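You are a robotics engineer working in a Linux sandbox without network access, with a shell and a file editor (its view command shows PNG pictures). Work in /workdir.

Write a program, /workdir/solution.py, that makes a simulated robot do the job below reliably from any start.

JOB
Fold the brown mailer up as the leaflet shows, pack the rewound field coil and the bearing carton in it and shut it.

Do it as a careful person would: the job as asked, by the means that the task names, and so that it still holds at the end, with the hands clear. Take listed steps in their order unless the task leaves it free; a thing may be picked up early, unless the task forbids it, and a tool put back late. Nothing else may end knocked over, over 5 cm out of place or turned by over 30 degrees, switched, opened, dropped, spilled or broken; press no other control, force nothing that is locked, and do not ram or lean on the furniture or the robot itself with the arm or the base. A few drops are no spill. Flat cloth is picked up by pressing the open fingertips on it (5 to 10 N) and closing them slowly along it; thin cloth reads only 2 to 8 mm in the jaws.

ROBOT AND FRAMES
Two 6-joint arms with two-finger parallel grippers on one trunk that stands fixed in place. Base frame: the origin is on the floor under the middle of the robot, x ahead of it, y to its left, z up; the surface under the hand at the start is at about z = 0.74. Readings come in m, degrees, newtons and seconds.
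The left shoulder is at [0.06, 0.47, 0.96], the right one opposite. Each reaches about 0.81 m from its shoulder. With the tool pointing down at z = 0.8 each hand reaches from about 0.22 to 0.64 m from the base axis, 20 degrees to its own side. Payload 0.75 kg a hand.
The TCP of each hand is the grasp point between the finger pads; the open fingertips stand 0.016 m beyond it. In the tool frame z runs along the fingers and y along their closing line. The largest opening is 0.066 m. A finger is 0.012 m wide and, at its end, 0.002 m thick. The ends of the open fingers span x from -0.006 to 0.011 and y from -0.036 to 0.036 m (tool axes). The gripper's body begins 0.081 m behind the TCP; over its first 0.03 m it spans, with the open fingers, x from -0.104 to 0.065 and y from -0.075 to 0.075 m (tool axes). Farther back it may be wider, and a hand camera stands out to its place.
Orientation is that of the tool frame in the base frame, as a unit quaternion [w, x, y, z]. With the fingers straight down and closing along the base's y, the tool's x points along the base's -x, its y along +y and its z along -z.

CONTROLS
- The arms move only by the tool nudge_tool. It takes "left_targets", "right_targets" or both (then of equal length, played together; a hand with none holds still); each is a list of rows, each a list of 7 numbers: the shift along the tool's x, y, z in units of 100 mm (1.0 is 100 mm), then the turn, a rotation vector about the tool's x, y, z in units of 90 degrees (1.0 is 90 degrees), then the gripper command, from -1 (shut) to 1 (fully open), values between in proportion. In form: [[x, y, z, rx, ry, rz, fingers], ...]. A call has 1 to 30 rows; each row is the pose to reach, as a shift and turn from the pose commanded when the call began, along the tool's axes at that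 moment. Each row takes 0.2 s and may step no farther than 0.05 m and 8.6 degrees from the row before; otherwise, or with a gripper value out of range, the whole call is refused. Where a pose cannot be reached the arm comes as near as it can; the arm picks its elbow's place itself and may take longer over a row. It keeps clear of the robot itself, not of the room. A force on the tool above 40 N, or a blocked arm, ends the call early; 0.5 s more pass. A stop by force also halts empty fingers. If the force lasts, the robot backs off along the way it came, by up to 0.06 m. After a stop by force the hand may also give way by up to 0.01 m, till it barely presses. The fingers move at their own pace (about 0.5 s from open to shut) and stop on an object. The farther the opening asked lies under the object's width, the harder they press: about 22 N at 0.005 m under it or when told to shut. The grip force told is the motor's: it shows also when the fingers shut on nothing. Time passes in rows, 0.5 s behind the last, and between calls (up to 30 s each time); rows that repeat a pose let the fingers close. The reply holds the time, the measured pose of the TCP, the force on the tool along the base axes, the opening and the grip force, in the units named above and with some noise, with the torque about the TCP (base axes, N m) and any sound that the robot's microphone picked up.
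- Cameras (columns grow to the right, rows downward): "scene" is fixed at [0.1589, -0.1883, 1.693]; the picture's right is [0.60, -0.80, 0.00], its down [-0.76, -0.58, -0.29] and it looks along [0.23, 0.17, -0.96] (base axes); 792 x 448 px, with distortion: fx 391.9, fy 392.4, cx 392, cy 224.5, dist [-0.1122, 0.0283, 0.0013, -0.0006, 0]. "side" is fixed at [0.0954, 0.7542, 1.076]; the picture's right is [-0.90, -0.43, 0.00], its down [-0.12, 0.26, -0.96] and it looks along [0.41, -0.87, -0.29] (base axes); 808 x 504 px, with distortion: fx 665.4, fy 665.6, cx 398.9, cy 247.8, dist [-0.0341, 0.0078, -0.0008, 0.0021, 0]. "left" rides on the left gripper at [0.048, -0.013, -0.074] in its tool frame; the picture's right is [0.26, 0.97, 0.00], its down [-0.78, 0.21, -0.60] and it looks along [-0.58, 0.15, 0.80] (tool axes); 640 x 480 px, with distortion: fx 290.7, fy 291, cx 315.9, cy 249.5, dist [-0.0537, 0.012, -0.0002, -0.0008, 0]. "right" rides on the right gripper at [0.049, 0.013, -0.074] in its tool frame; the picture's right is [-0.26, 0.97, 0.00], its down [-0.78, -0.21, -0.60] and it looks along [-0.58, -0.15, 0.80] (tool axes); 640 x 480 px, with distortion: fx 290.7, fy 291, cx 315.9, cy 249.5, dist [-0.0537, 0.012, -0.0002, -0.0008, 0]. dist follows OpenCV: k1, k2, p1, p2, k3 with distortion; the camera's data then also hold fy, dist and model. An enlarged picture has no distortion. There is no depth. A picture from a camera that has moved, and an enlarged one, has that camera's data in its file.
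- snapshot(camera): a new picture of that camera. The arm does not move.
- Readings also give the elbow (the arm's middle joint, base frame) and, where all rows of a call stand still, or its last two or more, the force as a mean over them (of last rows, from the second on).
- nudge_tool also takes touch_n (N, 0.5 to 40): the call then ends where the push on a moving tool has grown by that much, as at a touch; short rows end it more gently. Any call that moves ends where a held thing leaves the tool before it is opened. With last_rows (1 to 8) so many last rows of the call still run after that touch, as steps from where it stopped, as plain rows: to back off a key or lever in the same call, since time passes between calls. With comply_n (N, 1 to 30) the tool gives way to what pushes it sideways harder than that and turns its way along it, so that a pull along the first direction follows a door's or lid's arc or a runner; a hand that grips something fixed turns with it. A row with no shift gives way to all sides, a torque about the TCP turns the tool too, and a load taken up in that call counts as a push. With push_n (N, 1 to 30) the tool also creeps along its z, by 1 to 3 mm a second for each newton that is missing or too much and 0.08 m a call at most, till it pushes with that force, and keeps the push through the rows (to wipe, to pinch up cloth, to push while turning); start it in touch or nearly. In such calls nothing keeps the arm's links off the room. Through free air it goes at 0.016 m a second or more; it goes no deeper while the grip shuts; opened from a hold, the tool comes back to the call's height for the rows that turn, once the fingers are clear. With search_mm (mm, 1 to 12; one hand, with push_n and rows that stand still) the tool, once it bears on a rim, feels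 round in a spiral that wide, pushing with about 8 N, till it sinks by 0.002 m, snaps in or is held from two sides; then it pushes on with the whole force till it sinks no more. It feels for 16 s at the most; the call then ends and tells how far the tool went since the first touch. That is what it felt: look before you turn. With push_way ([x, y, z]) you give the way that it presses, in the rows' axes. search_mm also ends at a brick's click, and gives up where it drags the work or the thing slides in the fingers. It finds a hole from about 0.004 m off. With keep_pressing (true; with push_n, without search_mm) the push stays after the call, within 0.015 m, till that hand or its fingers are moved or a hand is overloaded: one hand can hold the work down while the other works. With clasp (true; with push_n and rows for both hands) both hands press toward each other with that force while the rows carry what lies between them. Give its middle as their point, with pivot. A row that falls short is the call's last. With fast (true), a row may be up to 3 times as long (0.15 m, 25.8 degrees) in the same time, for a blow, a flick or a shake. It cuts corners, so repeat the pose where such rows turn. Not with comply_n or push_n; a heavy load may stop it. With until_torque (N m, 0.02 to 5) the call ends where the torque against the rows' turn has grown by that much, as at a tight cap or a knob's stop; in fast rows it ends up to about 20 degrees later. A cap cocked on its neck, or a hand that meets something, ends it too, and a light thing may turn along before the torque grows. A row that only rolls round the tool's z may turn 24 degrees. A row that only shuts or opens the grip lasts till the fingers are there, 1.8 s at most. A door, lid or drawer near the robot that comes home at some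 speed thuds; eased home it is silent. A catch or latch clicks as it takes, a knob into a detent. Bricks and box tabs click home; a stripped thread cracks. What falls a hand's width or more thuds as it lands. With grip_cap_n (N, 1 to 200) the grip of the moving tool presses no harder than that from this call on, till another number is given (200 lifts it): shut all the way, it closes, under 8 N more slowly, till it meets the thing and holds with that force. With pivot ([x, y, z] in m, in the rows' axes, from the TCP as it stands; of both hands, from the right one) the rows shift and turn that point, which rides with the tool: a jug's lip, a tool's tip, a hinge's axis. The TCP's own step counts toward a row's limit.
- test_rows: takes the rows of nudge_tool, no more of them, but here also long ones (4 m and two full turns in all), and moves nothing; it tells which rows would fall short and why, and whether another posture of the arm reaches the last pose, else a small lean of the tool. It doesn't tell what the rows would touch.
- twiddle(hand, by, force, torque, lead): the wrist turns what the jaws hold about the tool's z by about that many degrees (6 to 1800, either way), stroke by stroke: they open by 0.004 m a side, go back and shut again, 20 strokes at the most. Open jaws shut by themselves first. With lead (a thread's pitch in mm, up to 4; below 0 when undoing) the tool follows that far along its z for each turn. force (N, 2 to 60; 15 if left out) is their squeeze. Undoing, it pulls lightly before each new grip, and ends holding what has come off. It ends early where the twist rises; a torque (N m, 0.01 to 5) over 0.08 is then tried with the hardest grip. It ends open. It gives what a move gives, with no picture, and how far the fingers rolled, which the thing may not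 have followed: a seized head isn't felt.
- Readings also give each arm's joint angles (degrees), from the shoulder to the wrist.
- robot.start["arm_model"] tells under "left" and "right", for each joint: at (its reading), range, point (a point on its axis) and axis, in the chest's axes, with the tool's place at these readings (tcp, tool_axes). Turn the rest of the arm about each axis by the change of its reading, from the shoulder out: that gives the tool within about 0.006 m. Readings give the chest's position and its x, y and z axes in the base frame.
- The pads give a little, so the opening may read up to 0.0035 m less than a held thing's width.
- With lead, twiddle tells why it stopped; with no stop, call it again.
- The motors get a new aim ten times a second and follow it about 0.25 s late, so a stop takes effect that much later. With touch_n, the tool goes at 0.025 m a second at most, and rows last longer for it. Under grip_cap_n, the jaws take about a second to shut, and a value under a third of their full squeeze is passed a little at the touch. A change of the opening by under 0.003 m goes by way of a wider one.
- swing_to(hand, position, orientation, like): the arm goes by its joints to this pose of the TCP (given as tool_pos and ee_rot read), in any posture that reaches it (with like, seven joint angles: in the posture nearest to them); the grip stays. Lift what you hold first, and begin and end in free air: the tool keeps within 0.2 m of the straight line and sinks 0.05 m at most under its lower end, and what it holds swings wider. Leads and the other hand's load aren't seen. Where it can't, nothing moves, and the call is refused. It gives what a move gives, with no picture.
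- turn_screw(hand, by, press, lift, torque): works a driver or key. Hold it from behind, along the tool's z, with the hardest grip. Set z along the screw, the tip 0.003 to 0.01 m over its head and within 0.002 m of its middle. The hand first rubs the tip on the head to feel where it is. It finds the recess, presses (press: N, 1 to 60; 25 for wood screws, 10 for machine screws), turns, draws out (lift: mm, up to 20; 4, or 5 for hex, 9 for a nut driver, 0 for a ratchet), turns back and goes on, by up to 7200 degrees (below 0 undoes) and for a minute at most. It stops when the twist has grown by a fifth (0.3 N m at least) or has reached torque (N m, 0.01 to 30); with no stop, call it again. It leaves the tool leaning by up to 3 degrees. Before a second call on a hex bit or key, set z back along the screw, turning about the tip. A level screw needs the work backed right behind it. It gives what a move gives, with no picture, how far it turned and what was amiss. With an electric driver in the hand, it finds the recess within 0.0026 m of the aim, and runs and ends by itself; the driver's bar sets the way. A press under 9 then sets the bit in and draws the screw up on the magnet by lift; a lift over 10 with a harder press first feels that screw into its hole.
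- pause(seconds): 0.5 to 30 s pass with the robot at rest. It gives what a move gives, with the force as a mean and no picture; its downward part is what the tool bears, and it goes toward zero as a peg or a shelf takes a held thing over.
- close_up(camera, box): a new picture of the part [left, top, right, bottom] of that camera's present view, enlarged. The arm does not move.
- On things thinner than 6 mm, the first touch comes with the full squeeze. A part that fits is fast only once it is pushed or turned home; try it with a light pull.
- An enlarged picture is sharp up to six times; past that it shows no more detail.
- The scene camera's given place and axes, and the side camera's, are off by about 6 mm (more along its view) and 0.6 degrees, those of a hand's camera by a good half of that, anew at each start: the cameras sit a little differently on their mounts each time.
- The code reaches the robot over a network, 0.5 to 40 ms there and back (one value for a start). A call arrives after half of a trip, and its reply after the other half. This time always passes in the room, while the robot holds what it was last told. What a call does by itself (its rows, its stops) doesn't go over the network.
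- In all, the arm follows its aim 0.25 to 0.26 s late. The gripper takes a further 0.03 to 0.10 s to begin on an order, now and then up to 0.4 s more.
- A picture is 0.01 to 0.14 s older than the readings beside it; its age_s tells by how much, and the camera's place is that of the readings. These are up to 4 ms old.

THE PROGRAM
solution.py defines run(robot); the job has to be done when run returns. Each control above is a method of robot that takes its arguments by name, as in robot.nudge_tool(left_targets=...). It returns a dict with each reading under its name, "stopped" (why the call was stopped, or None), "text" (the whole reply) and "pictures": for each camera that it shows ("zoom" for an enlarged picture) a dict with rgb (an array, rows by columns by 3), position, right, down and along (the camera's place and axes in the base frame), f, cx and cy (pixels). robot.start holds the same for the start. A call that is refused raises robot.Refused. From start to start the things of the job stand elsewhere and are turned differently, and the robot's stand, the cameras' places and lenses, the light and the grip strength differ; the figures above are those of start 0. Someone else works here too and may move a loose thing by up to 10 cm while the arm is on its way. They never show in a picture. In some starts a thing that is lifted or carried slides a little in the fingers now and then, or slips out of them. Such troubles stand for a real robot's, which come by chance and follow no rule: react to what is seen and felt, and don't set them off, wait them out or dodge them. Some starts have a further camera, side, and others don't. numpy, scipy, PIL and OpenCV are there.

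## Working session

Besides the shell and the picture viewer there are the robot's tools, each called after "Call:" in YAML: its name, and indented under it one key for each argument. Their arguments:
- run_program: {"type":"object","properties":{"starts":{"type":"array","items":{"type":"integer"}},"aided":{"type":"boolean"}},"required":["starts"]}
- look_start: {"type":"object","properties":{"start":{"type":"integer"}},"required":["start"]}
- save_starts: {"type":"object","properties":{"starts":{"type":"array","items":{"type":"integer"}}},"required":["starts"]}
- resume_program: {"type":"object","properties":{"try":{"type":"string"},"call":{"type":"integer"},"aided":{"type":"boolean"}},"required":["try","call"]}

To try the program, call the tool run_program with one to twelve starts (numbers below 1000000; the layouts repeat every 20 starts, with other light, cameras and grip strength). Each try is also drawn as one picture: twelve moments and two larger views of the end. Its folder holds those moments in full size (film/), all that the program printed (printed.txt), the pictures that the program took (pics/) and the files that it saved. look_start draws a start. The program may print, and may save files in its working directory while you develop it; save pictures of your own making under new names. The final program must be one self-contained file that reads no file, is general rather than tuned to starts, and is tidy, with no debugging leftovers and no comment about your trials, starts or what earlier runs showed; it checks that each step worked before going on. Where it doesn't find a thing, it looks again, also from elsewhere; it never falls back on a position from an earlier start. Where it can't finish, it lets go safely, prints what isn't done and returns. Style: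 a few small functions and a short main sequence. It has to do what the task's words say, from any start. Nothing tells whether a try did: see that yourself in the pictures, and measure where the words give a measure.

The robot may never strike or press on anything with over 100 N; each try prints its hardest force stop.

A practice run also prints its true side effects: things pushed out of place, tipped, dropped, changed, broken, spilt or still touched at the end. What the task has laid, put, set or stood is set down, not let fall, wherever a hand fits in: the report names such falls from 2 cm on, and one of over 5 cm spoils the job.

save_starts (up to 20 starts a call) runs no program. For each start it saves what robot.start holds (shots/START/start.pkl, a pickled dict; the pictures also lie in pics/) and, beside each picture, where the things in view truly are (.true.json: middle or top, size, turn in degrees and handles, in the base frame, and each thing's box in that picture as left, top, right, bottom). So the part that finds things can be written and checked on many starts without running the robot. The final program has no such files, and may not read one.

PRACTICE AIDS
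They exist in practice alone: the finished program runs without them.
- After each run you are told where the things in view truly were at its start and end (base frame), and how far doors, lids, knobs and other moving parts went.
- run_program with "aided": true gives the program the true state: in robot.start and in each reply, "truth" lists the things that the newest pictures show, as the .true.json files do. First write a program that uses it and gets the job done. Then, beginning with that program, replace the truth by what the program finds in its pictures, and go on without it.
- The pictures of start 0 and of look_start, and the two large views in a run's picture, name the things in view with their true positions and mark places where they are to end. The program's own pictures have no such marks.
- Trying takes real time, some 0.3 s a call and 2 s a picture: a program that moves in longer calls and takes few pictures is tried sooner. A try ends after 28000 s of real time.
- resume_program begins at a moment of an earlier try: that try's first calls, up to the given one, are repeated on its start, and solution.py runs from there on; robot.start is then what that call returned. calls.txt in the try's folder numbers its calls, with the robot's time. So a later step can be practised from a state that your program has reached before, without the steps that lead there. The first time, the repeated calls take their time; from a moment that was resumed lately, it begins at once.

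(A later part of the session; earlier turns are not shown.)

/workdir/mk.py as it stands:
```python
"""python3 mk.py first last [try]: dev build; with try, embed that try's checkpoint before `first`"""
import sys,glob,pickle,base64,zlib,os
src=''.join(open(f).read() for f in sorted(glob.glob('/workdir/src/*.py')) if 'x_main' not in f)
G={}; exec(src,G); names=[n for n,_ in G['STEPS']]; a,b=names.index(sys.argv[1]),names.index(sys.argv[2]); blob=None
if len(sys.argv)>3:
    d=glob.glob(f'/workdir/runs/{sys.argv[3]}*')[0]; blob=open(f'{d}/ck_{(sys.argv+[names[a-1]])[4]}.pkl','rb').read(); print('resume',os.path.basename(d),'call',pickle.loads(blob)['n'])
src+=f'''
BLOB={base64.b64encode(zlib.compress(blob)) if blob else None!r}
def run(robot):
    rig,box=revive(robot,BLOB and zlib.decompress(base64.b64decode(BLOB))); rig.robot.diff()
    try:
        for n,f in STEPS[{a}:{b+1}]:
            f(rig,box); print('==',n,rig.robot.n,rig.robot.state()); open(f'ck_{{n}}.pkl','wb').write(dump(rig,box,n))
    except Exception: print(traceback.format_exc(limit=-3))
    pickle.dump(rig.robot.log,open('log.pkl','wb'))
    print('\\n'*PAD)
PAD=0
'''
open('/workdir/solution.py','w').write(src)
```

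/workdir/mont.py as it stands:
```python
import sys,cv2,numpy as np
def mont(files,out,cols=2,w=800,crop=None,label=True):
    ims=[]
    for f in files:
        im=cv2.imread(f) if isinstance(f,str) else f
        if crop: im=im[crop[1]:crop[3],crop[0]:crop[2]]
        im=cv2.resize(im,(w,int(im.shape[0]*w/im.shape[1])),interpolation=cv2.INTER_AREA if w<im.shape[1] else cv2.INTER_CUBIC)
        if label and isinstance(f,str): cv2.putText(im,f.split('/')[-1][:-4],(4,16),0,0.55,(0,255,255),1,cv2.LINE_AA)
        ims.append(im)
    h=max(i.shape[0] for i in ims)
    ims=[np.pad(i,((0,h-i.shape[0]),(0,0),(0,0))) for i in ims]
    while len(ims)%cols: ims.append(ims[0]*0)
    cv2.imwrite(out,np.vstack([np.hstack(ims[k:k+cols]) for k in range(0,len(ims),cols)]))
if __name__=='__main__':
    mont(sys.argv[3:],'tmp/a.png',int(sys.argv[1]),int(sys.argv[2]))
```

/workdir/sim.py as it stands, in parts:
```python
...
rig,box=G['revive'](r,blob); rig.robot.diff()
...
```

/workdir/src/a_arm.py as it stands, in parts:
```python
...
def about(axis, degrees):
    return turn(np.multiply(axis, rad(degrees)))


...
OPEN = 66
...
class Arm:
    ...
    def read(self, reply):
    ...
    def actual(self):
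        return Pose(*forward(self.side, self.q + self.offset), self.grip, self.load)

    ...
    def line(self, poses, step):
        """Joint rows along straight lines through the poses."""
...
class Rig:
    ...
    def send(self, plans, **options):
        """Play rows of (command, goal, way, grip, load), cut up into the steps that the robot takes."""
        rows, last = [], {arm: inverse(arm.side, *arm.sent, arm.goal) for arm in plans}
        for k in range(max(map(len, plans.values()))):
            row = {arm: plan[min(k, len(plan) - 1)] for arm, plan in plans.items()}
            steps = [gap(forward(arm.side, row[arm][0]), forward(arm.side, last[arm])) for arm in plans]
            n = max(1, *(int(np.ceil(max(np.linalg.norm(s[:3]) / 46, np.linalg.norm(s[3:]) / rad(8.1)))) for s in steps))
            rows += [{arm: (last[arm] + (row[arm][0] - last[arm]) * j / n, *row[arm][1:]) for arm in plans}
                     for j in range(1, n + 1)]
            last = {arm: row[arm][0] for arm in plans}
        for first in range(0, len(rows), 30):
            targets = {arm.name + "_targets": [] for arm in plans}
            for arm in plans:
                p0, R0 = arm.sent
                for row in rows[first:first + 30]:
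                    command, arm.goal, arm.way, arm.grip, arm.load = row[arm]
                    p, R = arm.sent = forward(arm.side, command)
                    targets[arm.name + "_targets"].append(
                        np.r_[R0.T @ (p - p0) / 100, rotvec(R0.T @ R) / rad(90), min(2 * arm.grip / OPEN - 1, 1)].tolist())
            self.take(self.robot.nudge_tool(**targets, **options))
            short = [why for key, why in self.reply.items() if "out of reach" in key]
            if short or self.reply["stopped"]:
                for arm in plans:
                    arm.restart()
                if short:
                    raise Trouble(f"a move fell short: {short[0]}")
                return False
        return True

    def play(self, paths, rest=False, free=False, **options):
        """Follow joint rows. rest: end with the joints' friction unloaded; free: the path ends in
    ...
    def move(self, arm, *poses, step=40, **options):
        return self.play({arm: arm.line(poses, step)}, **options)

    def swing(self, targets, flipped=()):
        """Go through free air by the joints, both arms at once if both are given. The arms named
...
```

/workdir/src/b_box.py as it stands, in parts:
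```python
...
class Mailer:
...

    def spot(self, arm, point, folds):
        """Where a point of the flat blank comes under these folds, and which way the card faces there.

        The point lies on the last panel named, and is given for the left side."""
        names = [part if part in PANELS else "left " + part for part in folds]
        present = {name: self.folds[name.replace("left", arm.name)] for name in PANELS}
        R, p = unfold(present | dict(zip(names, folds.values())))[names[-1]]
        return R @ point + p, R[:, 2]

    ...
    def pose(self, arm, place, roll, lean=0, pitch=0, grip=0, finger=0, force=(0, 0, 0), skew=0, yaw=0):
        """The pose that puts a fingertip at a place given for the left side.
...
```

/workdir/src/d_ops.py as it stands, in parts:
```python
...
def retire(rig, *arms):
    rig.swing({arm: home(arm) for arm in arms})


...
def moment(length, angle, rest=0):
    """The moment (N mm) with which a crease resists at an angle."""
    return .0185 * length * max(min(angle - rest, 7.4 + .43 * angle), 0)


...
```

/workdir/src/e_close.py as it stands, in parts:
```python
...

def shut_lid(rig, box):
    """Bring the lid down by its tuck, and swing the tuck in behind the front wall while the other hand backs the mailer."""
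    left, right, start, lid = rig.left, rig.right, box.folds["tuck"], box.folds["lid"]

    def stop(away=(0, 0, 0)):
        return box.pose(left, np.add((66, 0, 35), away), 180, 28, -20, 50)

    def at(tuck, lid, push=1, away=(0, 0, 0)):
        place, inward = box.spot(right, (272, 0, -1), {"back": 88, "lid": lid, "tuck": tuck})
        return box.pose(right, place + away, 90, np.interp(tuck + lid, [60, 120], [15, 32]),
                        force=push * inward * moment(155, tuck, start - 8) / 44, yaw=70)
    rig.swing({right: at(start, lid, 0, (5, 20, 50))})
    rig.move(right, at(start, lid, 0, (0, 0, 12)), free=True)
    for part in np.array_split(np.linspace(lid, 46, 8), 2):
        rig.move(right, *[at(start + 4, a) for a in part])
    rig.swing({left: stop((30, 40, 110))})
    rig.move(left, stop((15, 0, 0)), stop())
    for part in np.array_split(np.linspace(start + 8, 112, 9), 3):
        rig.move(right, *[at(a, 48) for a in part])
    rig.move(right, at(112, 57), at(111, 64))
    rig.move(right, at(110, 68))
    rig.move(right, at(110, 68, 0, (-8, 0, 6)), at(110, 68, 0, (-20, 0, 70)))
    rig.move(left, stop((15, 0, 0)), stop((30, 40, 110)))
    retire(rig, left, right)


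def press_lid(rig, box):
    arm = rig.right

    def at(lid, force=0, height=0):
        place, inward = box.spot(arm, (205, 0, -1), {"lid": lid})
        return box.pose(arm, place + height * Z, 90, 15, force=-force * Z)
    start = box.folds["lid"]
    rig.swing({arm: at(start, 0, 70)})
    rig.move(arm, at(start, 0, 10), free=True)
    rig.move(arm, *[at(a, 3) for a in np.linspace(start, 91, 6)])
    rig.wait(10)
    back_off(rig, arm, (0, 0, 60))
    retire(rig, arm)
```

```bash
cd /workdir; cat rep.py sim.py; ls tmp | head -80; ls runs
```

```text
"""Offline stand-in for the robot, from my own measurements; for checking paths only."""
import mujoco,numpy as np,cv2,sys,pickle,copy
from scipy.spatial.transform import Rotation as Rot
from scipy.spatial import ConvexHull
G={}; exec(open('/workdir/src/a_arm.py').read()+open('/workdir/src/b_box.py').read(),G)
PANELS,forward,inverse=G['PANELS'],G['forward'],G['inverse']
f=lambda a:' '.join(f'{x:.5f}' for x in np.ravel(a))
LONG={'floor':'brown mailer','front':'front wall','back':'back wall','lid':'lid','tuck':'tuck flap','wing':'lid wing','outer':'outer wall','top':'wall top','inner':'inner wall'}
def longname(n):
    if n=='floor': return 'brown mailer'
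    w=n.split(' ',1); return 'brown mailer '+(LONG[n] if len(w)==1 else w[0]+' '+LONG.get(w[1],w[1]))
def xml(P):
    A=[]
    def mesh(n,v): A.append(f'<mesh name="{n}" vertex="{f(np.array(v)/1000)}"/>')
    def box(n,lo,hi,x=''): lo,hi=np.array(lo)/1e3,np.array(hi)/1e3; return f'<geom name="{n}" type="box" pos="{f((lo+hi)/2)}" size="{f(abs(hi-lo)/2)}" {x}/>'
    def panel(n):
        par,pt,ax,o=PANELS[n]; o=np.array(o,float); x=f'class="card" conaffinity="9"'; x1='class="card"'
        if n=='floor':
            g=box(n,[-56.5,-84.4,0],[56.5,84.4,3],x)
            for s in (1,-1):
                g+=box(f'floor{s}',[-56.5,s*89,0],[56.5,s*93.3,3],x1)
                for a,b in ((-56.5,-41.7),(-17.8,17.8),(41.7,56.5)): g+=box(f'floor{s}{a}',[a,s*84.4,0],[b,s*89,3],x1)
            j='<joint type="free" name="floor" armature="1e-4"/>'
        else:
            c=np.r_[pt,1.5]; mesh(n,[(*p,z) for p in o for z in (0,3)]); g=f'<geom name="{n}" type="mesh" mesh="{n}" {x}/>'
            L=np.ptp(o[abs((o-pt)@np.array([abs(ax[1]),abs(ax[0])]))<1e-6]@abs(ax[:2]))/1000; k=P['k']*L
            j=f'<joint name="{n}" pos="{f(c/1000)}" axis="{f(ax)}" stiffness="{k}" damping="{k*0.02}" armature="4e-5" frictionloss="{k*0.014}" solreffriction=".004 1" solimpfriction=".99 .999 .001" range="{P["lim"]} 176" solreflimit=".004 1" solimplimit=".97 .995 .001"/>'
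            if n=='front': g=box(n,[-109.5,-90,0],[-56.5,90,3],x)+box('front l',[-119.5,9,0],[-109.5,90,3],x)+box('front r',[-119.5,-90,0],[-109.5,-9,3],x)
            if 'inner' in n:
                s=np.sign(pt[1])
                for a in (1,-1): g+=box(f'{n} tab{a}',[a*19,s*224.2,0],[a*39,s*226.5,3],x1)
        return f'<body name="{n}">{j}{g}'+''.join(panel(c) for c in PANELS if PANELS[c][0]==n)+'</body>'
    def arm(n,s):
        K=G['STIFFNESS']/1000; db=np.radians([.13,.7,.45,.22,.2,.15]); h=199.8+15.3; out=''
        J=lambda i,ax:f'<joint name="{n}{i}" axis="{ax}" damping="{K[i]*0.09}" armature="{K[i]*0.002}" frictionloss="{K[i]*db[i]}"/><inertial pos="0 0 0.05" mass="0.3" diaginertia=".001 .001 .001"/>'
        g=box(n+'-rail',[-19,-76,h-111],[21,76,h-84],'class="hand"')+box(n+'-cube',[40,-13*s-13,h-100],[65,-13*s+13,h-74],'class="hand"')+box(n+'-motor',[-30,-15,h-150],[20,15,h-111],'class="hand"')+box(n+'-d405',[-104,-22,h-155],[-30,22,h-110],'class="hand"')+box(n+'-wrist',[-30,-30,-25],[30,30,h-150],'class="hand"')
        for k in (1,-1):
            mesh(f'{n}f{k}',[(x,k*y,h-z) for z,xs,ys in ((0,(-2.5,7.5),(0,1.6)),(58,(-23,25),(4,26)),(84,(-16,18),(5,25))) for x in xs for y in ys])
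            pads=''.join(f'<geom name="{n}-finger{k} pad{i}" type="sphere" size=".0009" pos="{x/1000} {k*.0005} {(h-z)/1000}" class="hand" friction="{P["mu"]}" contype="{2 if s>0 else 4}" conaffinity="1"/>' for i,(x,z) in enumerate(((-2,1),(7,1),(-3,4),(8,4))))
            g+=f'<body gravcomp="1"><joint name="{n}g{k}" type="slide" axis="0 {k} 0" range="0 0.033" damping="60" armature="0.3"/><inertial pos="0 0 0.15" mass="0.05" diaginertia="1e-4 1e-4 1e-4"/><geom name="{n}-finger{k}" type="mesh" mesh="{n}f{k}" class="hand" condim="4" friction="{P["mu"]} 0.003" contype="{2 if s>0 else 4}" conaffinity="{5 if s>0 else 3}"/>{pads}</body>'
        g=g.replace('class="hand"/>',f'class="hand" contype="{2 if s>0 else 4}" conaffinity="{5 if s>0 else 3}"/>'); B='<body gravcomp="1"'
        fore=f'<geom name="{n}-forearm" type="capsule" fromto="0 0 0 0 0 .26" size=".03" class="hand" contype="{2 if s>0 else 4}" conaffinity="{5 if s>0 else 3}"/>'
        return f'{B} pos=".06 {.47*s} .96">{J(0,"0 0 1")}{B}>{J(1,"0 1 0")}{B} pos=".05955 0 .3">{J(2,"0 1 0")}{fore}{B} pos="0 0 .3">{J(3,"0 0 1")}{B}>{J(4,"0 1 0")}{B}>{J(5,"0 0 1")}{g}'+'</body>'*6
    W=panel('floor')+arm('left',1)+arm('right',-1)+box('table',[P['edge'],-450,700],[900,700,740],'contype="8" conaffinity="6"')+box('slab',[-200,-600,835],[160,600,875])
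    W+=f'<geom name="leaflet" type="box" pos="{P["leaf"]/1000+0.065} 0 0.86" size=".002 .2 .135" euler="0 28 0"/>'
    for n,sz,m,p in (('rewound field coil',(31,23,8.5),.02,P['coil']),('bearing carton',(25,25,8.5),.015,P['carton'])):
        W+=f'<body name="{n}" pos="{p[0]/1000} {p[1]/1000} .7486" euler="0 0 {p[2]}"><freejoint/><geom name="{n}" type="box" size="{f(np.array(sz)/1000)}" mass="{m}" conaffinity="9" rgba=".2 .3 .8 1"/></body>'
    act=''.join(f'<position name="{n}{i}" joint="{n}{i}" kp="{G["STIFFNESS"][i]/1000}"/>' for n in('left','right') for i in range(6))+''.join(f'<position joint="{n}g1" kp="17000" forcerange="-44 44"/>' for n in('left','right'))
    eq=''.join(f'<joint joint1="{n}g1" joint2="{n}g-1" solref=".004 1" solimp=".99 .999 .001"/>' for n in('left','right'))
    return f'''<mujoco><option timestep="0.002" cone="elliptic" impratio="10" integrator="implicitfast" noslip_iterations="{P['noslip']}"><flag multiccd="enable"/></option>
<default><geom friction="{P['mc']}" solref=".004 1" solimp=".97 .995 .001" rgba=".7 .7 .6 1"/><default class="card"><geom density="{P['rho']}" rgba=".8 .6 .4 1"/></default><default class="hand"><geom mass="0" rgba=".3 .3 .3 1"/></default></default>
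<asset>{"".join(A)}</asset><worldbody>{W}</worldbody><actuator>{act}</actuator><equality>{eq}</equality>
<contact>{"".join(f'<exclude body1="{s} outer" body2="{s} inner"/>' for s in("left","right"))}</contact></mujoco>'''
class Robot:
    class Refused(Exception): pass
    def __init__(s,**kw):
        P=s.P=dict(dict(k=1.0,band=.09,lim=-90,rho=165,mu=1.1,mc=0.5,noslip=4,x=335,y=30,a=0,edge=170,leaf=660,coil=(470,-260,20),carton=(350,-290,40)),**kw)
        s.m=m=mujoco.MjModel.from_xml_string(xml(P)); s.d=d=mujoco.MjData(m)
        d.qpos[:7]=[P['x']/1000,P['y']/1000,.7401,np.cos(np.radians(P['a']/2)),0,0,np.sin(np.radians(P['a']/2))]
        s.cmd={}; s.jq={}
        for i,(n,sd,p) in enumerate((('left',1,[337,104,1040]),('right',-1,[368,-263,975]))):
            s.cmd[n]=(np.array(p,float),np.diag([-1.,1,-1])); q=inverse(sd,*s.cmd[n],np.eye(6)[4]*999); s.jq[n]=[m.joint(f'{n}{k}').qposadr[0] for k in range(6)]
            d.qpos[s.jq[n]]=q; d.ctrl[6*i:6*i+6]=q; d.ctrl[12+i]=.033
            for k in (1,-1): d.joint(f'{n}g{k}').qpos=.033
        s.aim=d.ctrl.copy(); s.hq=[m.joint(n).qposadr[0] for n in PANELS if n!='floor']; s.rest=np.zeros(len(s.hq)); s.seen={}; s.shots=[]; s.q4=180; s.film=None
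        for n,v in P.get('set',{}).items():
            for i,k in enumerate([k for k in PANELS if k!='floor']):
                if k.endswith(n): d.joint(k).qpos=s.rest[i]=np.radians(v)
        s.spring()
        s.step(.1); s.start=s.reply()
    def spring(s):
        m=s.m; j=[m.joint(n).id for n in PANELS if n!='floor']; band=s.P['band']*np.maximum(s.rest,0)
        m.qpos_spring[s.hq]=s.rest-band; m.dof_frictionloss[m.jnt_dofadr[j]]=m.jnt_stiffness[j]*(band+.014)
    def step(s,T,to=None):
        m,d=s.m,s.d; a0=s.aim.copy(); n=int(round(T/.02))
        for k in range(n):
            if to is not None: s.aim=a0+(to-a0)*(k+1)/n; s.aim[12:]=to[12:]
            d.ctrl[:12]+=(s.aim[:12]-d.ctrl[:12])*.2; d.ctrl[12:]+=np.clip(s.aim[12:]-d.ctrl[12:],-.0014,.0014)
            mujoco.mj_step(m,d,10); th=d.qpos[s.hq]; y=np.radians(13); r=s.rest
            r=np.maximum(r,.57*(th-y)); t=.668*(th-y); r=np.where(t>r,r+(t-r)*.02/8,r)
            el=y+.75*abs(r); r=np.where(r-th>np.where(th<r*.5,y,y+.3*abs(r)),r-.02*np.maximum(r-th-y,0),r)
            s.rest=r; s.spring()
            for c in range(d.ncon if k%3==2 else 0):
                g=[m.geom(i).name for i in d.contact[c].geom]
                if any('-' in x and x[:2] in('le','ri') and 'tab' not in x[-6:] for x in g) or 'leaflet' in g:
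                    F=np.zeros(6); mujoco.mj_contactForce(m,d,c,F); key=' / '.join(sorted(x.split(' pad')[0] if x[:5]!='floor' else 'floor' for x in g)); s.seen[key]=max(s.seen.get(key,0),F[0])
        s.q4=min(s.q4,*abs(np.degrees(d.ctrl[[4,10]])))
    def reply(s):
        d=s.d; r=dict(stopped=None,t=round(d.time,1),pictures={})
        for n,sd in (('left',1),('right',-1)):
            q=d.qpos[s.jq[n]]; p,R=forward(sd,q)
            r.update({n+'_tool_pos':p/1000,n+'_ee_rot':np.roll(Rot.from_matrix(R).as_quat(),1),n+'_joint angles':np.insert(np.degrees(q)*[-sd,1,1,-sd,1,-sd],2,0),n+'_opening':2*d.joint(n+'g1').qpos[0],n+'_contact_force':[0,0,0],n+'_grip_force':0})
        T=[]
        for n,(par,pt,ax,o) in PANELS.items():
            b=d.body(n); R=b.xmat.reshape(3,3); o=np.array(o); T.append(dict(name=longname(n),centre=b.xpos+R@np.r_[(o.min(0)+o.max(0))/2,1.5]/1000,yaw=np.degrees(np.arctan2(R[1,0],R[0,0]))-90,tilt=np.degrees(np.arccos(min(1,R[2,2]))),now=0 if n=='floor' else np.degrees(d.joint(n).qpos[0])))
        for n in ('rewound field coil','bearing carton'):
            b=d.body(n); T.append(dict(name=n,centre=b.xpos.copy(),yaw=np.degrees(np.arctan2(b.xmat[3],b.xmat[0]))))
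        r['truth']=T; return r
    def nudge_tool(s,left_targets=None,right_targets=None,grip_cap_n=None,**kw):
        base=dict(s.cmd); rows=dict(left=left_targets,right=right_targets)
        for k in range(len(left_targets or right_targets)):
            to=s.aim.copy()
            for i,(n,sd) in enumerate((('left',1),('right',-1))):
                if not rows[n]: continue
                r=np.array(rows[n][k]); p,R=base[n]; new=(p+R@r[:3]*100,R@Rot.from_rotvec(r[3:6]*np.pi/2).as_matrix()); e=G['gap'](new,s.cmd[n])
                if np.linalg.norm(e[:3])>50 or np.linalg.norm(e[3:])>np.radians(8.6): raise s.Refused('step')
                s.cmd[n]=new; to[6*i:6*i+6]=inverse(sd,*new,s.aim[6*i:6*i+6]); to[12+i]=(r[6]+1)*.0165-(.0012 if r[6]<-.99 else 0)
                if grip_cap_n: s.m.actuator_forcerange[12+i]=[-2*min(22,grip_cap_n),44]
            s.step(.2,to)
            if s.film is not None and k%s.film==0: s.shot()
        s.step(.5); return s.reply()
    def pause(s,seconds): s.step(seconds); return s.reply()
    def snapshot(s,camera): return dict(s.reply(),pictures={camera:None})
    def save(s): return pickle.dumps((s.d,s.cmd,s.aim,s.rest,s.m.actuator_forcerange.copy()))
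    def load(s,b): s.d,s.cmd,s.aim,s.rest,s.m.actuator_forcerange[:]=pickle.loads(b); s.spring(); s.start=s.reply()
    def shot(s,tag='',views=((200,25),),size=420,span=.42):
        m,d=s.m,s.d; ims=[]; c=d.body('floor').xpos+[0,0,.08]
        for az,el in getattr(s,'views',views):
            V=(G['about'](G['Z'],az)@G['about'](G['Y'],-el))[:,[1,2,0]]; im=np.full((size,size,3),235,'u1'); zb=np.full((size,size),-9.)
                if m.geom(g).name in('table','slab','leaflet') or m.geom_type[g] in(2,3): continue
                v=m.mesh_vert[m.mesh_vertadr[m.geom_dataid[g]]:][:m.mesh_vertnum[m.geom_dataid[g]]] if m.geom_type[g]==7 else np.array([(a,b,e) for a in(-1,1) for b in(-1,1) for e in(-1,1)])*m.geom_size[g]
                v=(v@d.geom_xmat[g].reshape(3,3).T+d.geom_xpos[g]-c)@V*size/getattr(s,'span',span)*[1,-1,1]+[size/2,size/2,0]; H=ConvexHull(v)
                for t,e in zip(H.simplices,H.equations):
                    if e[2]<.02: continue
                    I=np.round(v[t,:2]).astype('i4'); lo=np.clip(I.min(0),0,size-1); hi=np.clip(I.max(0),0,size-1); k=np.zeros((hi-lo+1)[::-1],'u1'); cv2.fillConvexPoly(k,I-lo,1); y,x=np.nonzero(k); y=y+lo[1]; x=x+lo[0]; z=np.clip(-(e[0]*x+e[1]*y+e[3])/e[2],v[t,2].min(),v[t,2].max())/1000; ok=z>zb[y,x]
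                    zb[y[ok],x[ok]]=z[ok]; im[y[ok],x[ok]]=m.geom_rgba[g,2::-1]*255*(.62+.38*(e[:3]@[.45,-.75,.48]))
            cv2.putText(im,f'{d.time:.1f} {tag}',(4,14),0,.45,(0,0,160),1); ims.append(im)
        s.shots+=ims
"""python3 sim.py first last [k=v ...]: run steps in the replica"""
import sys,glob,pickle,os,numpy as np,cv2,traceback,rep
from mont import mont
src=''.join(open(f).read() for f in sorted(glob.glob('/workdir/src/*.py')) if 'x_main' not in f); open('/tmp/dev.py','w').write(src)
G={}; exec(compile(src,'/tmp/dev.py','exec'),G)
opt=dict((a.split('=')[0],eval(a.split('=')[1])) for a in sys.argv[3:]); film=opt.pop('film',None); views=opt.pop('views',((215,25),)); span=opt.pop('span',.42); tag=opt.pop('tag','a'); G['VERBOSE']=opt.pop('v',1); rng=opt.pop('rng',None); frm=opt.pop('frm',tag); G['OPT']=opt.pop('o',{})
r=rep.Robot(**opt); r.film=film; r.views=views; r.span=span
names=[n for n,_ in G['STEPS']]; a,b=names.index(sys.argv[1]),names.index(sys.argv[2]); blob=None
fresh=opt.get('set') is not None
if a and not fresh: w,blob=pickle.load(open(f'/workdir/tmp/ck_{frm}_{names[a-1]}.pkl','rb')); r.load(w)
rig,box=G['revive'](r,blob); rig.robot.diff()
if a and fresh: G['warm'](rig,box); r.shots=[]
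try:
    for n,f in G['STEPS'][a:b+1]:
        t=r.d.time; r.seen={}; r.q4=180; f(rig,box)
        print(f'== {n} {r.d.time-t:.0f}s q4>{r.q4:.0f}',rig.robot.state(),'\n   ','; '.join(f"{k.replace('left','L').replace('right','R').replace('finger','f')} {v:.1f}" for k,v in r.seen.items() if v>.02)); r.shot(n)
        pickle.dump((r.save(),G['dump'](rig,box,n)),open(f'/workdir/tmp/ck_{tag}_{n}.pkl','wb'))
except Exception: traceback.print_exc(limit=-4); print(r.seen); r.shot('fail')
S=r.shots if rng is None else r.shots[slice(*rng)]
if len(S)>12: S=[S[int(i)] for i in np.linspace(0,len(S)-1,12)]
mont(S,'/workdir/tmp/a.png',min(len(S),4),330)
a.png
b.png
cal.py
cal2.py
ck_a_back.pkl
ck_a_back2.pkl
ck_a_carton.pkl
ck_a_coil.pkl
ck_a_crease.pkl
ck_a_curlL.pkl
ck_a_drag.pkl
ck_a_drag2.pkl
ck_a_earsL.pkl
ck_a_earsR.pkl
ck_a_front.pkl
ck_a_front2.pkl
ck_a_lid.pkl
ck_a_roll.pkl
ck_a_sideL.pkl
ck_a_square.pkl
ck_a_tuck.pkl
ck_a_warm.pkl
ck_a_wingL.pkl
ck_a_wingR.pkl
ck_a_wings.pkl
ck_b_curlL.pkl
ck_b_sideL.pkl
d_ops.bak
db.py
dbg.py
fing.py
fit0.png
fit1.png
fit10.png
fit11.png
fit12.png
fit13.png
fit14.png
fit15.png
fit16.png
fit17.png
fit18.png
fit19.png
fit2.png
fit20.png
fit21.png
fit22.png
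fit23.png
fit24.png
fit25.png
fit26.png
fit27.png
fit28.png
fit29.png
fit3.png
fit30.png
fit31.png
fit32.png
fit33.png
fit34.png
fit35.png
fit36.png
fit37.png
fit38.png
fit39.png
fit4.png
fit40.png
fit41.png
fit42.png
fit43.png
fit5.png
fit6.png
fit7.png
fit8.png
fit9.png
geo.py
kin.py
lay.py
m0.png
m12.png
002_start0
003_start0
004_start0
005_start0
006_start0
007_start0
008_start0
009_start0
010_start0
011_start0
012_start0
013_start0
014_start0
015_start0
016_start0
017_start0
018_start0
019_start0
020_start0
021_start0
022_start0
023_start0
024_start0
025_start0
026_start0
027_start0
028_start0
029_start0
030_start0
031_start0
032_start0
033_start0
034_start0
035_start0
036_start0
037_start0
```

View /workdir/start0/pics/000_scene.png

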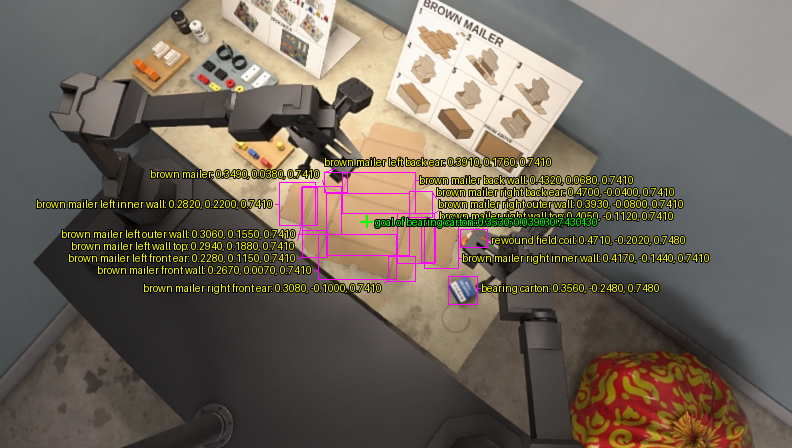

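```bash
cd /workdir; python3 mk.py wingR wingL 037 crease
```

```text
resume 037_start0 call 300
```

Call:
resume_program:
  try: "037_start0"
  call: 300
  aided: true

```text
start 0: the program ran to its end; ended at 587 s after 18 calls; force stops 0; side effects: pk mailer front is still touched; pk mailer right dust is still touched; picture: runs/038_start0/film.png
truly, at the start (base frame, m): brown mailer middle [0.349, 0.038, 0.741], turned -70.0 degrees; rewound field coil middle [0.471, -0.202, 0.748], turned -18.0 degrees; brown mailer inside top [0.353, 0.039, 0.743], turned -70.0 degrees; bearing carton middle [0.356, -0.248, 0.748], turned -115.0 degrees; brown mailer right inner wall middle [0.417, -0.144, 0.741], turned to 0.0 degrees (shut 90.0, open 0.0); brown mailer right wall top middle [0.405, -0.112, 0.741], turned to 0.0 degrees (shut 90.0, open 0.0); brown mailer right front ear middle [0.308, -0.1, 0.741], turned to -0.0 degrees (shut 90.0, open 0.0); brown mailer right outer wall middle [0.393, -0.08, 0.741], turned to -0.0 degrees (shut 90.0, open 0.0); brown mailer left outer wall middle [0.306, 0.155, 0.741], turned to -0.0 degrees (shut 90.0, open 0.0); brown mailer left back ear middle [0.391, 0.176, 0.741], turned to 0.0 degrees (shut 90.0, open 0.0); brown mailer left wall top middle [0.294, 0.188, 0.741], turned to 0.0 degrees (shut 90.0, open 0.0); brown mailer back wall middle [0.432, 0.068, 0.741], turned to -0.0 degrees (shut 90.0, open 0.0); brown mailer left front ear middle [0.228, 0.115, 0.741], turned to -0.0 degrees (shut 90.0, open 0.0); brown mailer front wall middle [0.267, 0.007, 0.741], turned to 0.0 degrees (shut 90.0, open 0.0); brown mailer left inner wall middle [0.282, 0.22, 0.741], turned to 0.0 degrees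 (shut 90.0, open 0.0); brown mailer right back ear middle [0.47, -0.04, 0.741], turned to 0.0 degrees (shut 90.0, open 0.0)
truly, at the end (base frame, m): brown mailer middle [0.349, 0.041, 0.741], turned -88.0 degrees; rewound field coil middle [0.356, 0.075, 0.751], turned 1.0 degrees; brown mailer inside top [0.353, 0.041, 0.743], turned -88.0 degrees; bearing carton middle [0.358, 0.013, 0.751], turned 2.0 degrees; brown mailer right lid wing middle [0.409, -0.016, 0.86], turned to 169.4 degrees (shut 90.0, open 0.0); brown mailer front wall middle [0.292, 0.038, 0.773], turned to 89.4 degrees (shut 90.0, open 0.0); brown mailer lid middle [0.411, 0.043, 0.859], turned to -3.3 degrees (shut 90.0, open 0.0); brown mailer left front ear middle [0.313, 0.129, 0.772], turned to 89.5 degrees (shut 90.0, open 0.0); brown mailer left wall top middle [0.345, 0.131, 0.805], turned to 83.1 degrees (shut 90.0, open 0.0); brown mailer tuck flap middle [0.393, 0.042, 0.931], turned to 57.6 degrees (shut 90.0, open 0.0); brown mailer left inner wall middle [0.345, 0.127, 0.774], turned to 96.2 degrees (shut 90.0, open 0.0); brown mailer left outer wall middle [0.345, 0.134, 0.773], turned to 89.6 degrees (shut 90.0, open 0.0); brown mailer right wall top middle [0.352, -0.049, 0.805], turned to 89.3 degrees (shut 90.0, open 0.0); brown mailer right back ear middle [0.385, -0.048, 0.772], turned to 89.5 degrees (shut 90.0, open 0.0); brown mailer back wall middle [0.406, 0.043, 0.773], turned to 88.6 degrees (shut 90.0, open 0.0); brown mailer left back ear middle [0.377, 0.132, 0.772], turned to 89.5 degrees (shut 90.0, open 0.0)
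truly, parts that move: brown mailer right inner wall turns from 90 (shut) to 0 (open) degrees: 0 at the start, 0 to 90.1 on the way, 90.1 at the end; brown mailer right wall top turns from 90 (shut) to 0 (open) degrees: 0 at the start, 0 to 89.4 on the way, 89.3 at the end; brown mailer right front ear turns from 90 (shut) to 0 (open) degrees: -0 at the start, -0 to -0 on the way, -0 at the end; brown mailer right outer wall turns from 90 (shut) to 0 (open) degrees: -0 at the start, -0 to 89.6 on the way, 89.6 at the end; brown mailer left outer wall turns from 90 (shut) to 0 (open) degrees: -0 at the start, -0 to 89.6 on the way, 89.6 at the end; brown mailer left back ear turns from 90 (shut) to 0 (open) degrees: 0 at the start, 0 to 89.5 on the way, 89.5 at the end; brown mailer left wall top turns from 90 (shut) to 0 (open) degrees: 0 at the start, 0 to 83.3 on the way, 83.1 at the end; brown mailer back wall turns from 90 (shut) to 0 (open) degrees: -0 at the start, -0 to 88.7 on the way, 88.6 at the end
inferred {'front': 90, 'back': 85, 'right outer': 61}
303 t566 L26 tip(-74,21,101.8) e(0.8,-1.0,0.8) op49.8 | F=89 B=84 L=1 T=58 rt=89 ri=90 at=(348,40,0,h2,t0)
304 t567 L3 tip(-56,23,52.3) e(0.1,0.8,1.3) op49.8 | rbe=90 ro=90
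305 t568 L2 tip(-56,21,51.9) e(0.9,-0.7,0.9) op2.5 | F=90 at=(349,40,1,h2,t0)
306 t569 L2 tip(-56,21,51.8) e(0.9,-0.8,0.7) op2.5 | at=(349,40,0,h2,t0)
307 t570 L2 tip(-56,21,51.8) e(0.9,-0.7,0.7) op2.5 | 
308 t571 L1 tip(-55,21,51.8) e(1.0,-0.6,0.8) op2.5 | at=(349,40,1,h2,t0)
309 t576 R22 tip(123,-206,142.0) e(-1.2,0.9,-0.8) op66.1 | 
310 t577 R4 tip(115,-135,122.9) e(-1.1,2.6,0.1) op66.1 | at=(349,40,0,h2,t0)
311 t578 R3 tip(80,-138,127.2) e(3.4,-2.5,-0.5) op65.5 | B=88 L=6 rw=17 at=(349,40,1,h2,t0)
312 t580 R3 tip(55,-121,124.7) e(-0.7,-0.5,-0.2) op65.5 | B=89 rw=48
313 t581 R6 tip(51,-91,124.7) e(-1.2,1.2,-0.3) op65.7 | L=2 rw=74
314 t583 R6 tip(52,-59,129.1) e(0.3,2.5,2.4) op63.2 | F=89 L=-2 rw=103 at=(349,41,1,h2,t0)
315 t584 R3 tip(51,-55,121.7) e(1.6,-4.0,-4.8) op41.9 | rw=123 at=(349,41,0,h2,t0)
316 t586 R3 tip(55,-46,122.5) e(-0.3,-1.5,-3.7) op24.8 | L=-3 rw=152
317 t587 R2 tip(60,-43,122.6) e(-1.0,-0.2,-3.3) op12.2 | rw=169
Traceback (most recent call last):
  File "solution.py", line 780, in call
    r=getattr(s.r,k)(**kw); s.n+=1; s.note(r) if 't' in r else None
Refused: -1.0008345630359803 is not a number from -1 to 1
```

```bash
cd /workdir; python3 - <<'E'
import re
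s=open('src/a_arm.py').read()
s=s.replace("min(2 * arm.grip / OPEN - 1, 1)]","np.clip(2 * arm.grip / OPEN - 1, -1, 1)]")
open('src/a_arm.py','w').write(s)
s=open('src/e_close.py').read()
a=s.index('def shut_lid'); b=s.index('def press_lid')
s=s[:a]+'''def shut_lid(rig, box):
    """Bring the lid down by its tuck, and swing the tuck in behind the front wall while the other hand backs the mailer."""
    left, right, start, lid = rig.left, rig.right, box.folds["tuck"], box.folds["lid"]

    def push(tuck, lid):
        place, inward = box.spot(right, (264, 0, -1), {"back": 88, "lid": lid, "tuck": tuck})
        return place, inward * moment(155, tuck, start - 8) / 36

    def stop(force=0, away=(0, 0, 0)):
        return box.pose(left, np.add((65, 0, 35), away), 180, 28, -20, 50, force=(-force, 0, 0))

    def at(tuck, lid, share=1, away=(0, 0, 0)):
        place, force = push(tuck, lid)
        return box.pose(right, place + away, 90, np.interp(tuck + lid, [60, 120], [15, 32]), force=share * force, yaw=70)
    rig.swing({right: at(start, lid, 0, (5, 20, 50))})
    rig.move(right, at(start, lid, 0, (0, 0, 12)), free=True)
    for part in np.array_split(np.linspace(lid, 46, 8), 2):
        rig.move(right, *[at(start + 4, a) for a in part])
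    rig.swing({left: stop(0, (30, 40, 110))})
    rig.move(left, stop(0, (15, 0, 0)), stop())
    trim = np.zeros(3)
    for tuck, lid in (75, 46), (88, 46), (100, 47), (110, 48), (114, 50), (114, 56), (113, 63), (112, 69), (111, 72):
        rig.play({right: right.line([at(tuck, lid, 1, trim)], 6), left: left.line([stop(push(tuck, lid)[1][0])], 6)})
        trim += .7 * (box.local(right, at(tuck, lid).place - right.actual().place) + X * box.local(left, left.actual().place - stop().place))
    rig.play({right: right.line([at(111, 72, 0, trim - 12 * X), at(111, 72, 0, trim + (-25, 0, 20))], 6), left: left.line([stop(0, (3, 0, 0)), stop(0, (20, 0, 0))], 6)})
    rig.play({right: right.line([at(111, 72, 0, (-25, 0, 80))], 40), left: left.line([stop(0, (30, 40, 110))], 40)})
    retire(rig, left, right)


'''+s[b:]
open('src/e_close.py','w').write(s)
s=open('src/b_box.py').read()
s=s.replace('''    def spot(self''','''    def local(self, arm, shift):
        """A shift in the base frame, as it is given for the left side."""
        return about(Z, -self.heading) @ shift * [1, arm.side, 1]

    def spot(self''')
open('src/b_box.py','w').write(s)
E
time python3 sim.py tuck lid film=4 "views=((270,10),)" 2>&1 | tail -40
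```

```text
93 t175 R12 tip(42,-19,248.5) e(-0.9,0.5,0.0) op-1.0 | 
94 t176 R3 tip(38,-0,210.6) e(0.0,-0.0,0.0) op-1.0 | L=1
95 t178 R4 tip(-11,1,180.0) e(-3.0,1.2,-1.1) op-1.0 | B=87 L=21 T=60
96 t179 R4 tip(-55,1,139.4) e(-2.7,1.1,-0.3) op-1.0 | B=90 L=42
97 t183 L16 tip(95,40,144.9) e(-0.2,-0.1,-0.1) op50.0 | 
98 t184 L4 tip(67,2,34.7) e(2.1,1.6,-0.3) op50.0 | B=91 L=41 T=62 at=(366,34,0,h-4,t0)
99 t185 L3 tip(66,2,34.5) e(1.0,2.0,-0.5) op50.0 R3 tip(-54,1,125.9) e(-5.0,0.8,-2.0) op-1.1 | L=43 T=77 at=(366,35,0,h-4,t0)
100 t186 L2 tip(66,2,34.3) e(0.7,2.3,-0.6) op50.0 R2 tip(-46,0,121.0) e(-5.3,0.8,-1.4) op-1.0 | L=41 T=93 at=(366,34,0,h-3,t0)
101 t187 L2 tip(66,3,34.1) e(1.3,3.2,-0.8) op50.0 R2 tip(-38,-0,116.1) e(-2.3,0.6,0.7) op-1.0 | B=90 T=108 at=(367,34,0,h-2,t0)
102 t188 L2 tip(67,4,33.7) e(2.1,4.2,-1.1) op50.0 R2 tip(-31,-1,111.6) e(1.0,0.1,2.6) op-1.0 | L=43 T=118 at=(369,34,0,h-1,t0)
103 t189 L2 tip(68,5,33.6) e(2.6,4.9,-1.3) op50.0 R2 tip(-31,-1,106.0) e(2.2,-0.3,3.2) op-1.1 | B=89 L=47 T=121
104 t190 L2 tip(69,6,33.4) e(3.5,5.5,-1.4) op49.9 R2 tip(-35,-2,93.8) e(3.8,-1.7,2.1) op-1.0 | B=88 L=55 at=(370,34,0,h0,t0)
105 t191 L3 tip(69,6,33.5) e(4.0,5.8,-1.3) op49.9 R3 tip(-37,-3,81.0) e(5.9,-4.0,0.9) op-1.0 | L=64 at=(371,33,1,h1,t0)
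106 t192 L2 tip(70,6,34.0) e(4.8,6.3,-0.9) op49.9 R2 tip(-39,-3,70.2) e(7.5,-6.1,-0.3) op-0.9 | L=70 T=119 at=(371,32,1,h1,t0)
107 t192 L1 tip(71,8,34.0) e(5.6,7.4,-0.9) op49.9 R1 tip(-40,-2,65.0) e(8.3,-7.3,-1.2) op-0.9 | B=87 L=73 T=116 at=(372,34,1,h1,t0)
108 t194 L7 tip(85,0,34.8) e(0.1,0.3,-0.2) op50.0 R7 tip(-73,7,87.1) e(0.6,-0.2,-0.0) op-1.0 | F=85 B=88 L=72 T=97 at=(379,37,0,h1,t0)
109 t195 L4 tip(96,41,144.8) e(1.0,1.3,-0.2) op50.0 R4 tip(-71,0,146.3) e(0.0,0.0,-0.0) op-1.0 | 
110 t199 L16 tip(-36,237,144.7) e(0.1,0.2,-0.0) op66.0 R16 tip(5,-267,144.7) e(0.0,-0.1,-0.0) op66.0 | 
== tuck 27s q4>48 F=85 B=88 L=72 T=97 lfe=90 lbe=90 lw=95 lo=90 lt=89 li=90 rfe=90 rbe=90 rw=95 ro=90 rt=89 ri=90 at=(379,37,0,h1,t0) 
    R-f1 / tuck 1.2; R-f-1 / tuck 5.3; back / L-f1 5.7
111 t201 R8 tip(-23,1,165.7) e(-1.5,0.9,0.1) op-1.0 | T=96
112 t202 R3 tip(-21,-0,105.7) e(0.1,-0.0,0.0) op-1.0 | 
113 t204 R6 tip(-27,-1,66.2) e(0.0,-1.3,-2.0) op-1.0 | L=92 T=86 lo=89
114 t214 | lo=90 at=(379,38,0,h1,t0)
115 t215 R3 tip(-27,-0,128.1) e(0.4,-0.2,-0.1) op-1.0 | 
116 t217 R8 tip(-32,-270,144.7) e(0.1,-0.3,-0.0) op66.0 | 
== lid 18s q4>57 F=85 B=88 L=92 T=86 lfe=90 lbe=90 lw=95 lo=90 lt=89 li=90 rfe=90 rbe=90 rw=95 ro=90 rt=89 ri=90 at=(379,38,0,h1,t0) 
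    lid / R-f1 2.9; lid / R-f-1 1.3
real	0m40.924s
user	0m39.230s
sys	0m0.453s
```

```bash
cd /workdir; python3 - <<'E'
s=open('src/e_close.py').read()
a=s.index('    rig.play({right: right.line([at(111, 72, 0, trim - 12'); b=s.index('    retire(rig, left, right)',a)
s=s[:a]+'''    rig.play({right: right.line([at(111, 72, 0, trim), at(111, 72, 0, (-22, 0, 15))], 6), left: left.line([stop(2), stop(1), stop()], 6)})
    rig.play({right: right.line([at(111, 72, 0, (-25, 0, 80))], 40), left: left.line([stop(0, (15, 0, 0)), stop(0, (30, 40, 110))], 40)})
'''+s[b:]
s=s.replace("(114, 50), (114, 56), (113, 63), (112, 69), (111, 72):","(112, 52), (112, 58), (112, 65), (111, 71):")
open('src/e_close.py','w').write(s)
E
python3 sim.py tuck tuck 2>&1 | tail -12; python3 mk.py wingR lid 037 crease
```

```text
100 t186 L2 tip(66,2,34.3) e(0.7,2.3,-0.6) op50.0 R2 tip(-46,0,121.0) e(-5.3,0.8,-1.4) op-1.0 | L=41 T=93 at=(366,34,0,h-3,t0)
101 t187 L2 tip(66,3,34.1) e(1.3,3.2,-0.8) op50.0 R2 tip(-38,-0,116.1) e(-2.3,0.6,0.7) op-1.0 | B=90 T=108 at=(367,34,0,h-2,t0)
102 t188 L2 tip(67,4,33.7) e(2.1,4.2,-1.1) op50.0 R2 tip(-31,-1,111.6) e(1.0,0.1,2.6) op-1.0 | L=43 T=118 at=(369,34,0,h-1,t0)
103 t189 L2 tip(68,5,33.5) e(2.8,4.9,-1.3) op50.0 R2 tip(-34,-1,102.2) e(2.1,-0.8,2.3) op-1.0 | B=89 L=49 T=119 at=(370,34,0,h-0,t0)
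104 t190 L2 tip(69,5,33.6) e(3.5,5.2,-1.2) op49.9 R2 tip(-37,-2,90.4) e(3.6,-2.5,1.2) op-1.0 | L=57 T=120 at=(370,33,1,h0,t0)
105 t191 L3 tip(69,6,33.8) e(4.1,5.5,-1.0) op49.9 R3 tip(-39,-3,77.3) e(5.2,-4.7,-0.1) op-1.0 | B=88 L=66 at=(371,33,1,h1,t0)
106 t192 L2 tip(70,7,34.2) e(5.3,6.6,-0.6) op49.9 R2 tip(-40,-3,66.8) e(6.7,-6.5,-0.9) op-0.9 | L=72 T=117 at=(372,33,1,h1,t0)
107 t193 L6 tip(67,2,34.3) e(1.8,2.3,-0.7) op50.0 R6 tip(-67,-0,81.3) e(0.6,-0.2,-0.0) op-1.0 | F=85 B=90 L=69 T=99 lo=89 at=(368,36,0,h-1,t0)
108 t195 L5 tip(96,41,144.8) e(1.1,1.4,-0.2) op50.0 R5 tip(-70,-0,146.3) e(0.9,-0.3,-0.0) op-1.0 | 
109 t198 L15 tip(-36,237,144.7) e(0.1,0.2,-0.0) op66.0 R15 tip(5,-267,144.7) e(0.0,-0.1,-0.0) op66.0 | 
== tuck 26s q4>48 F=85 B=90 L=69 T=99 lfe=90 lbe=90 lw=95 lo=89 lt=89 li=90 rfe=90 rbe=90 rw=95 ro=90 rt=89 ri=90 at=(368,36,0,h-1,t0) 
    R-f1 / tuck 1.2; R-f-1 / tuck 5.3; back / L-f1 5.3
resume 037_start0 call 300
```

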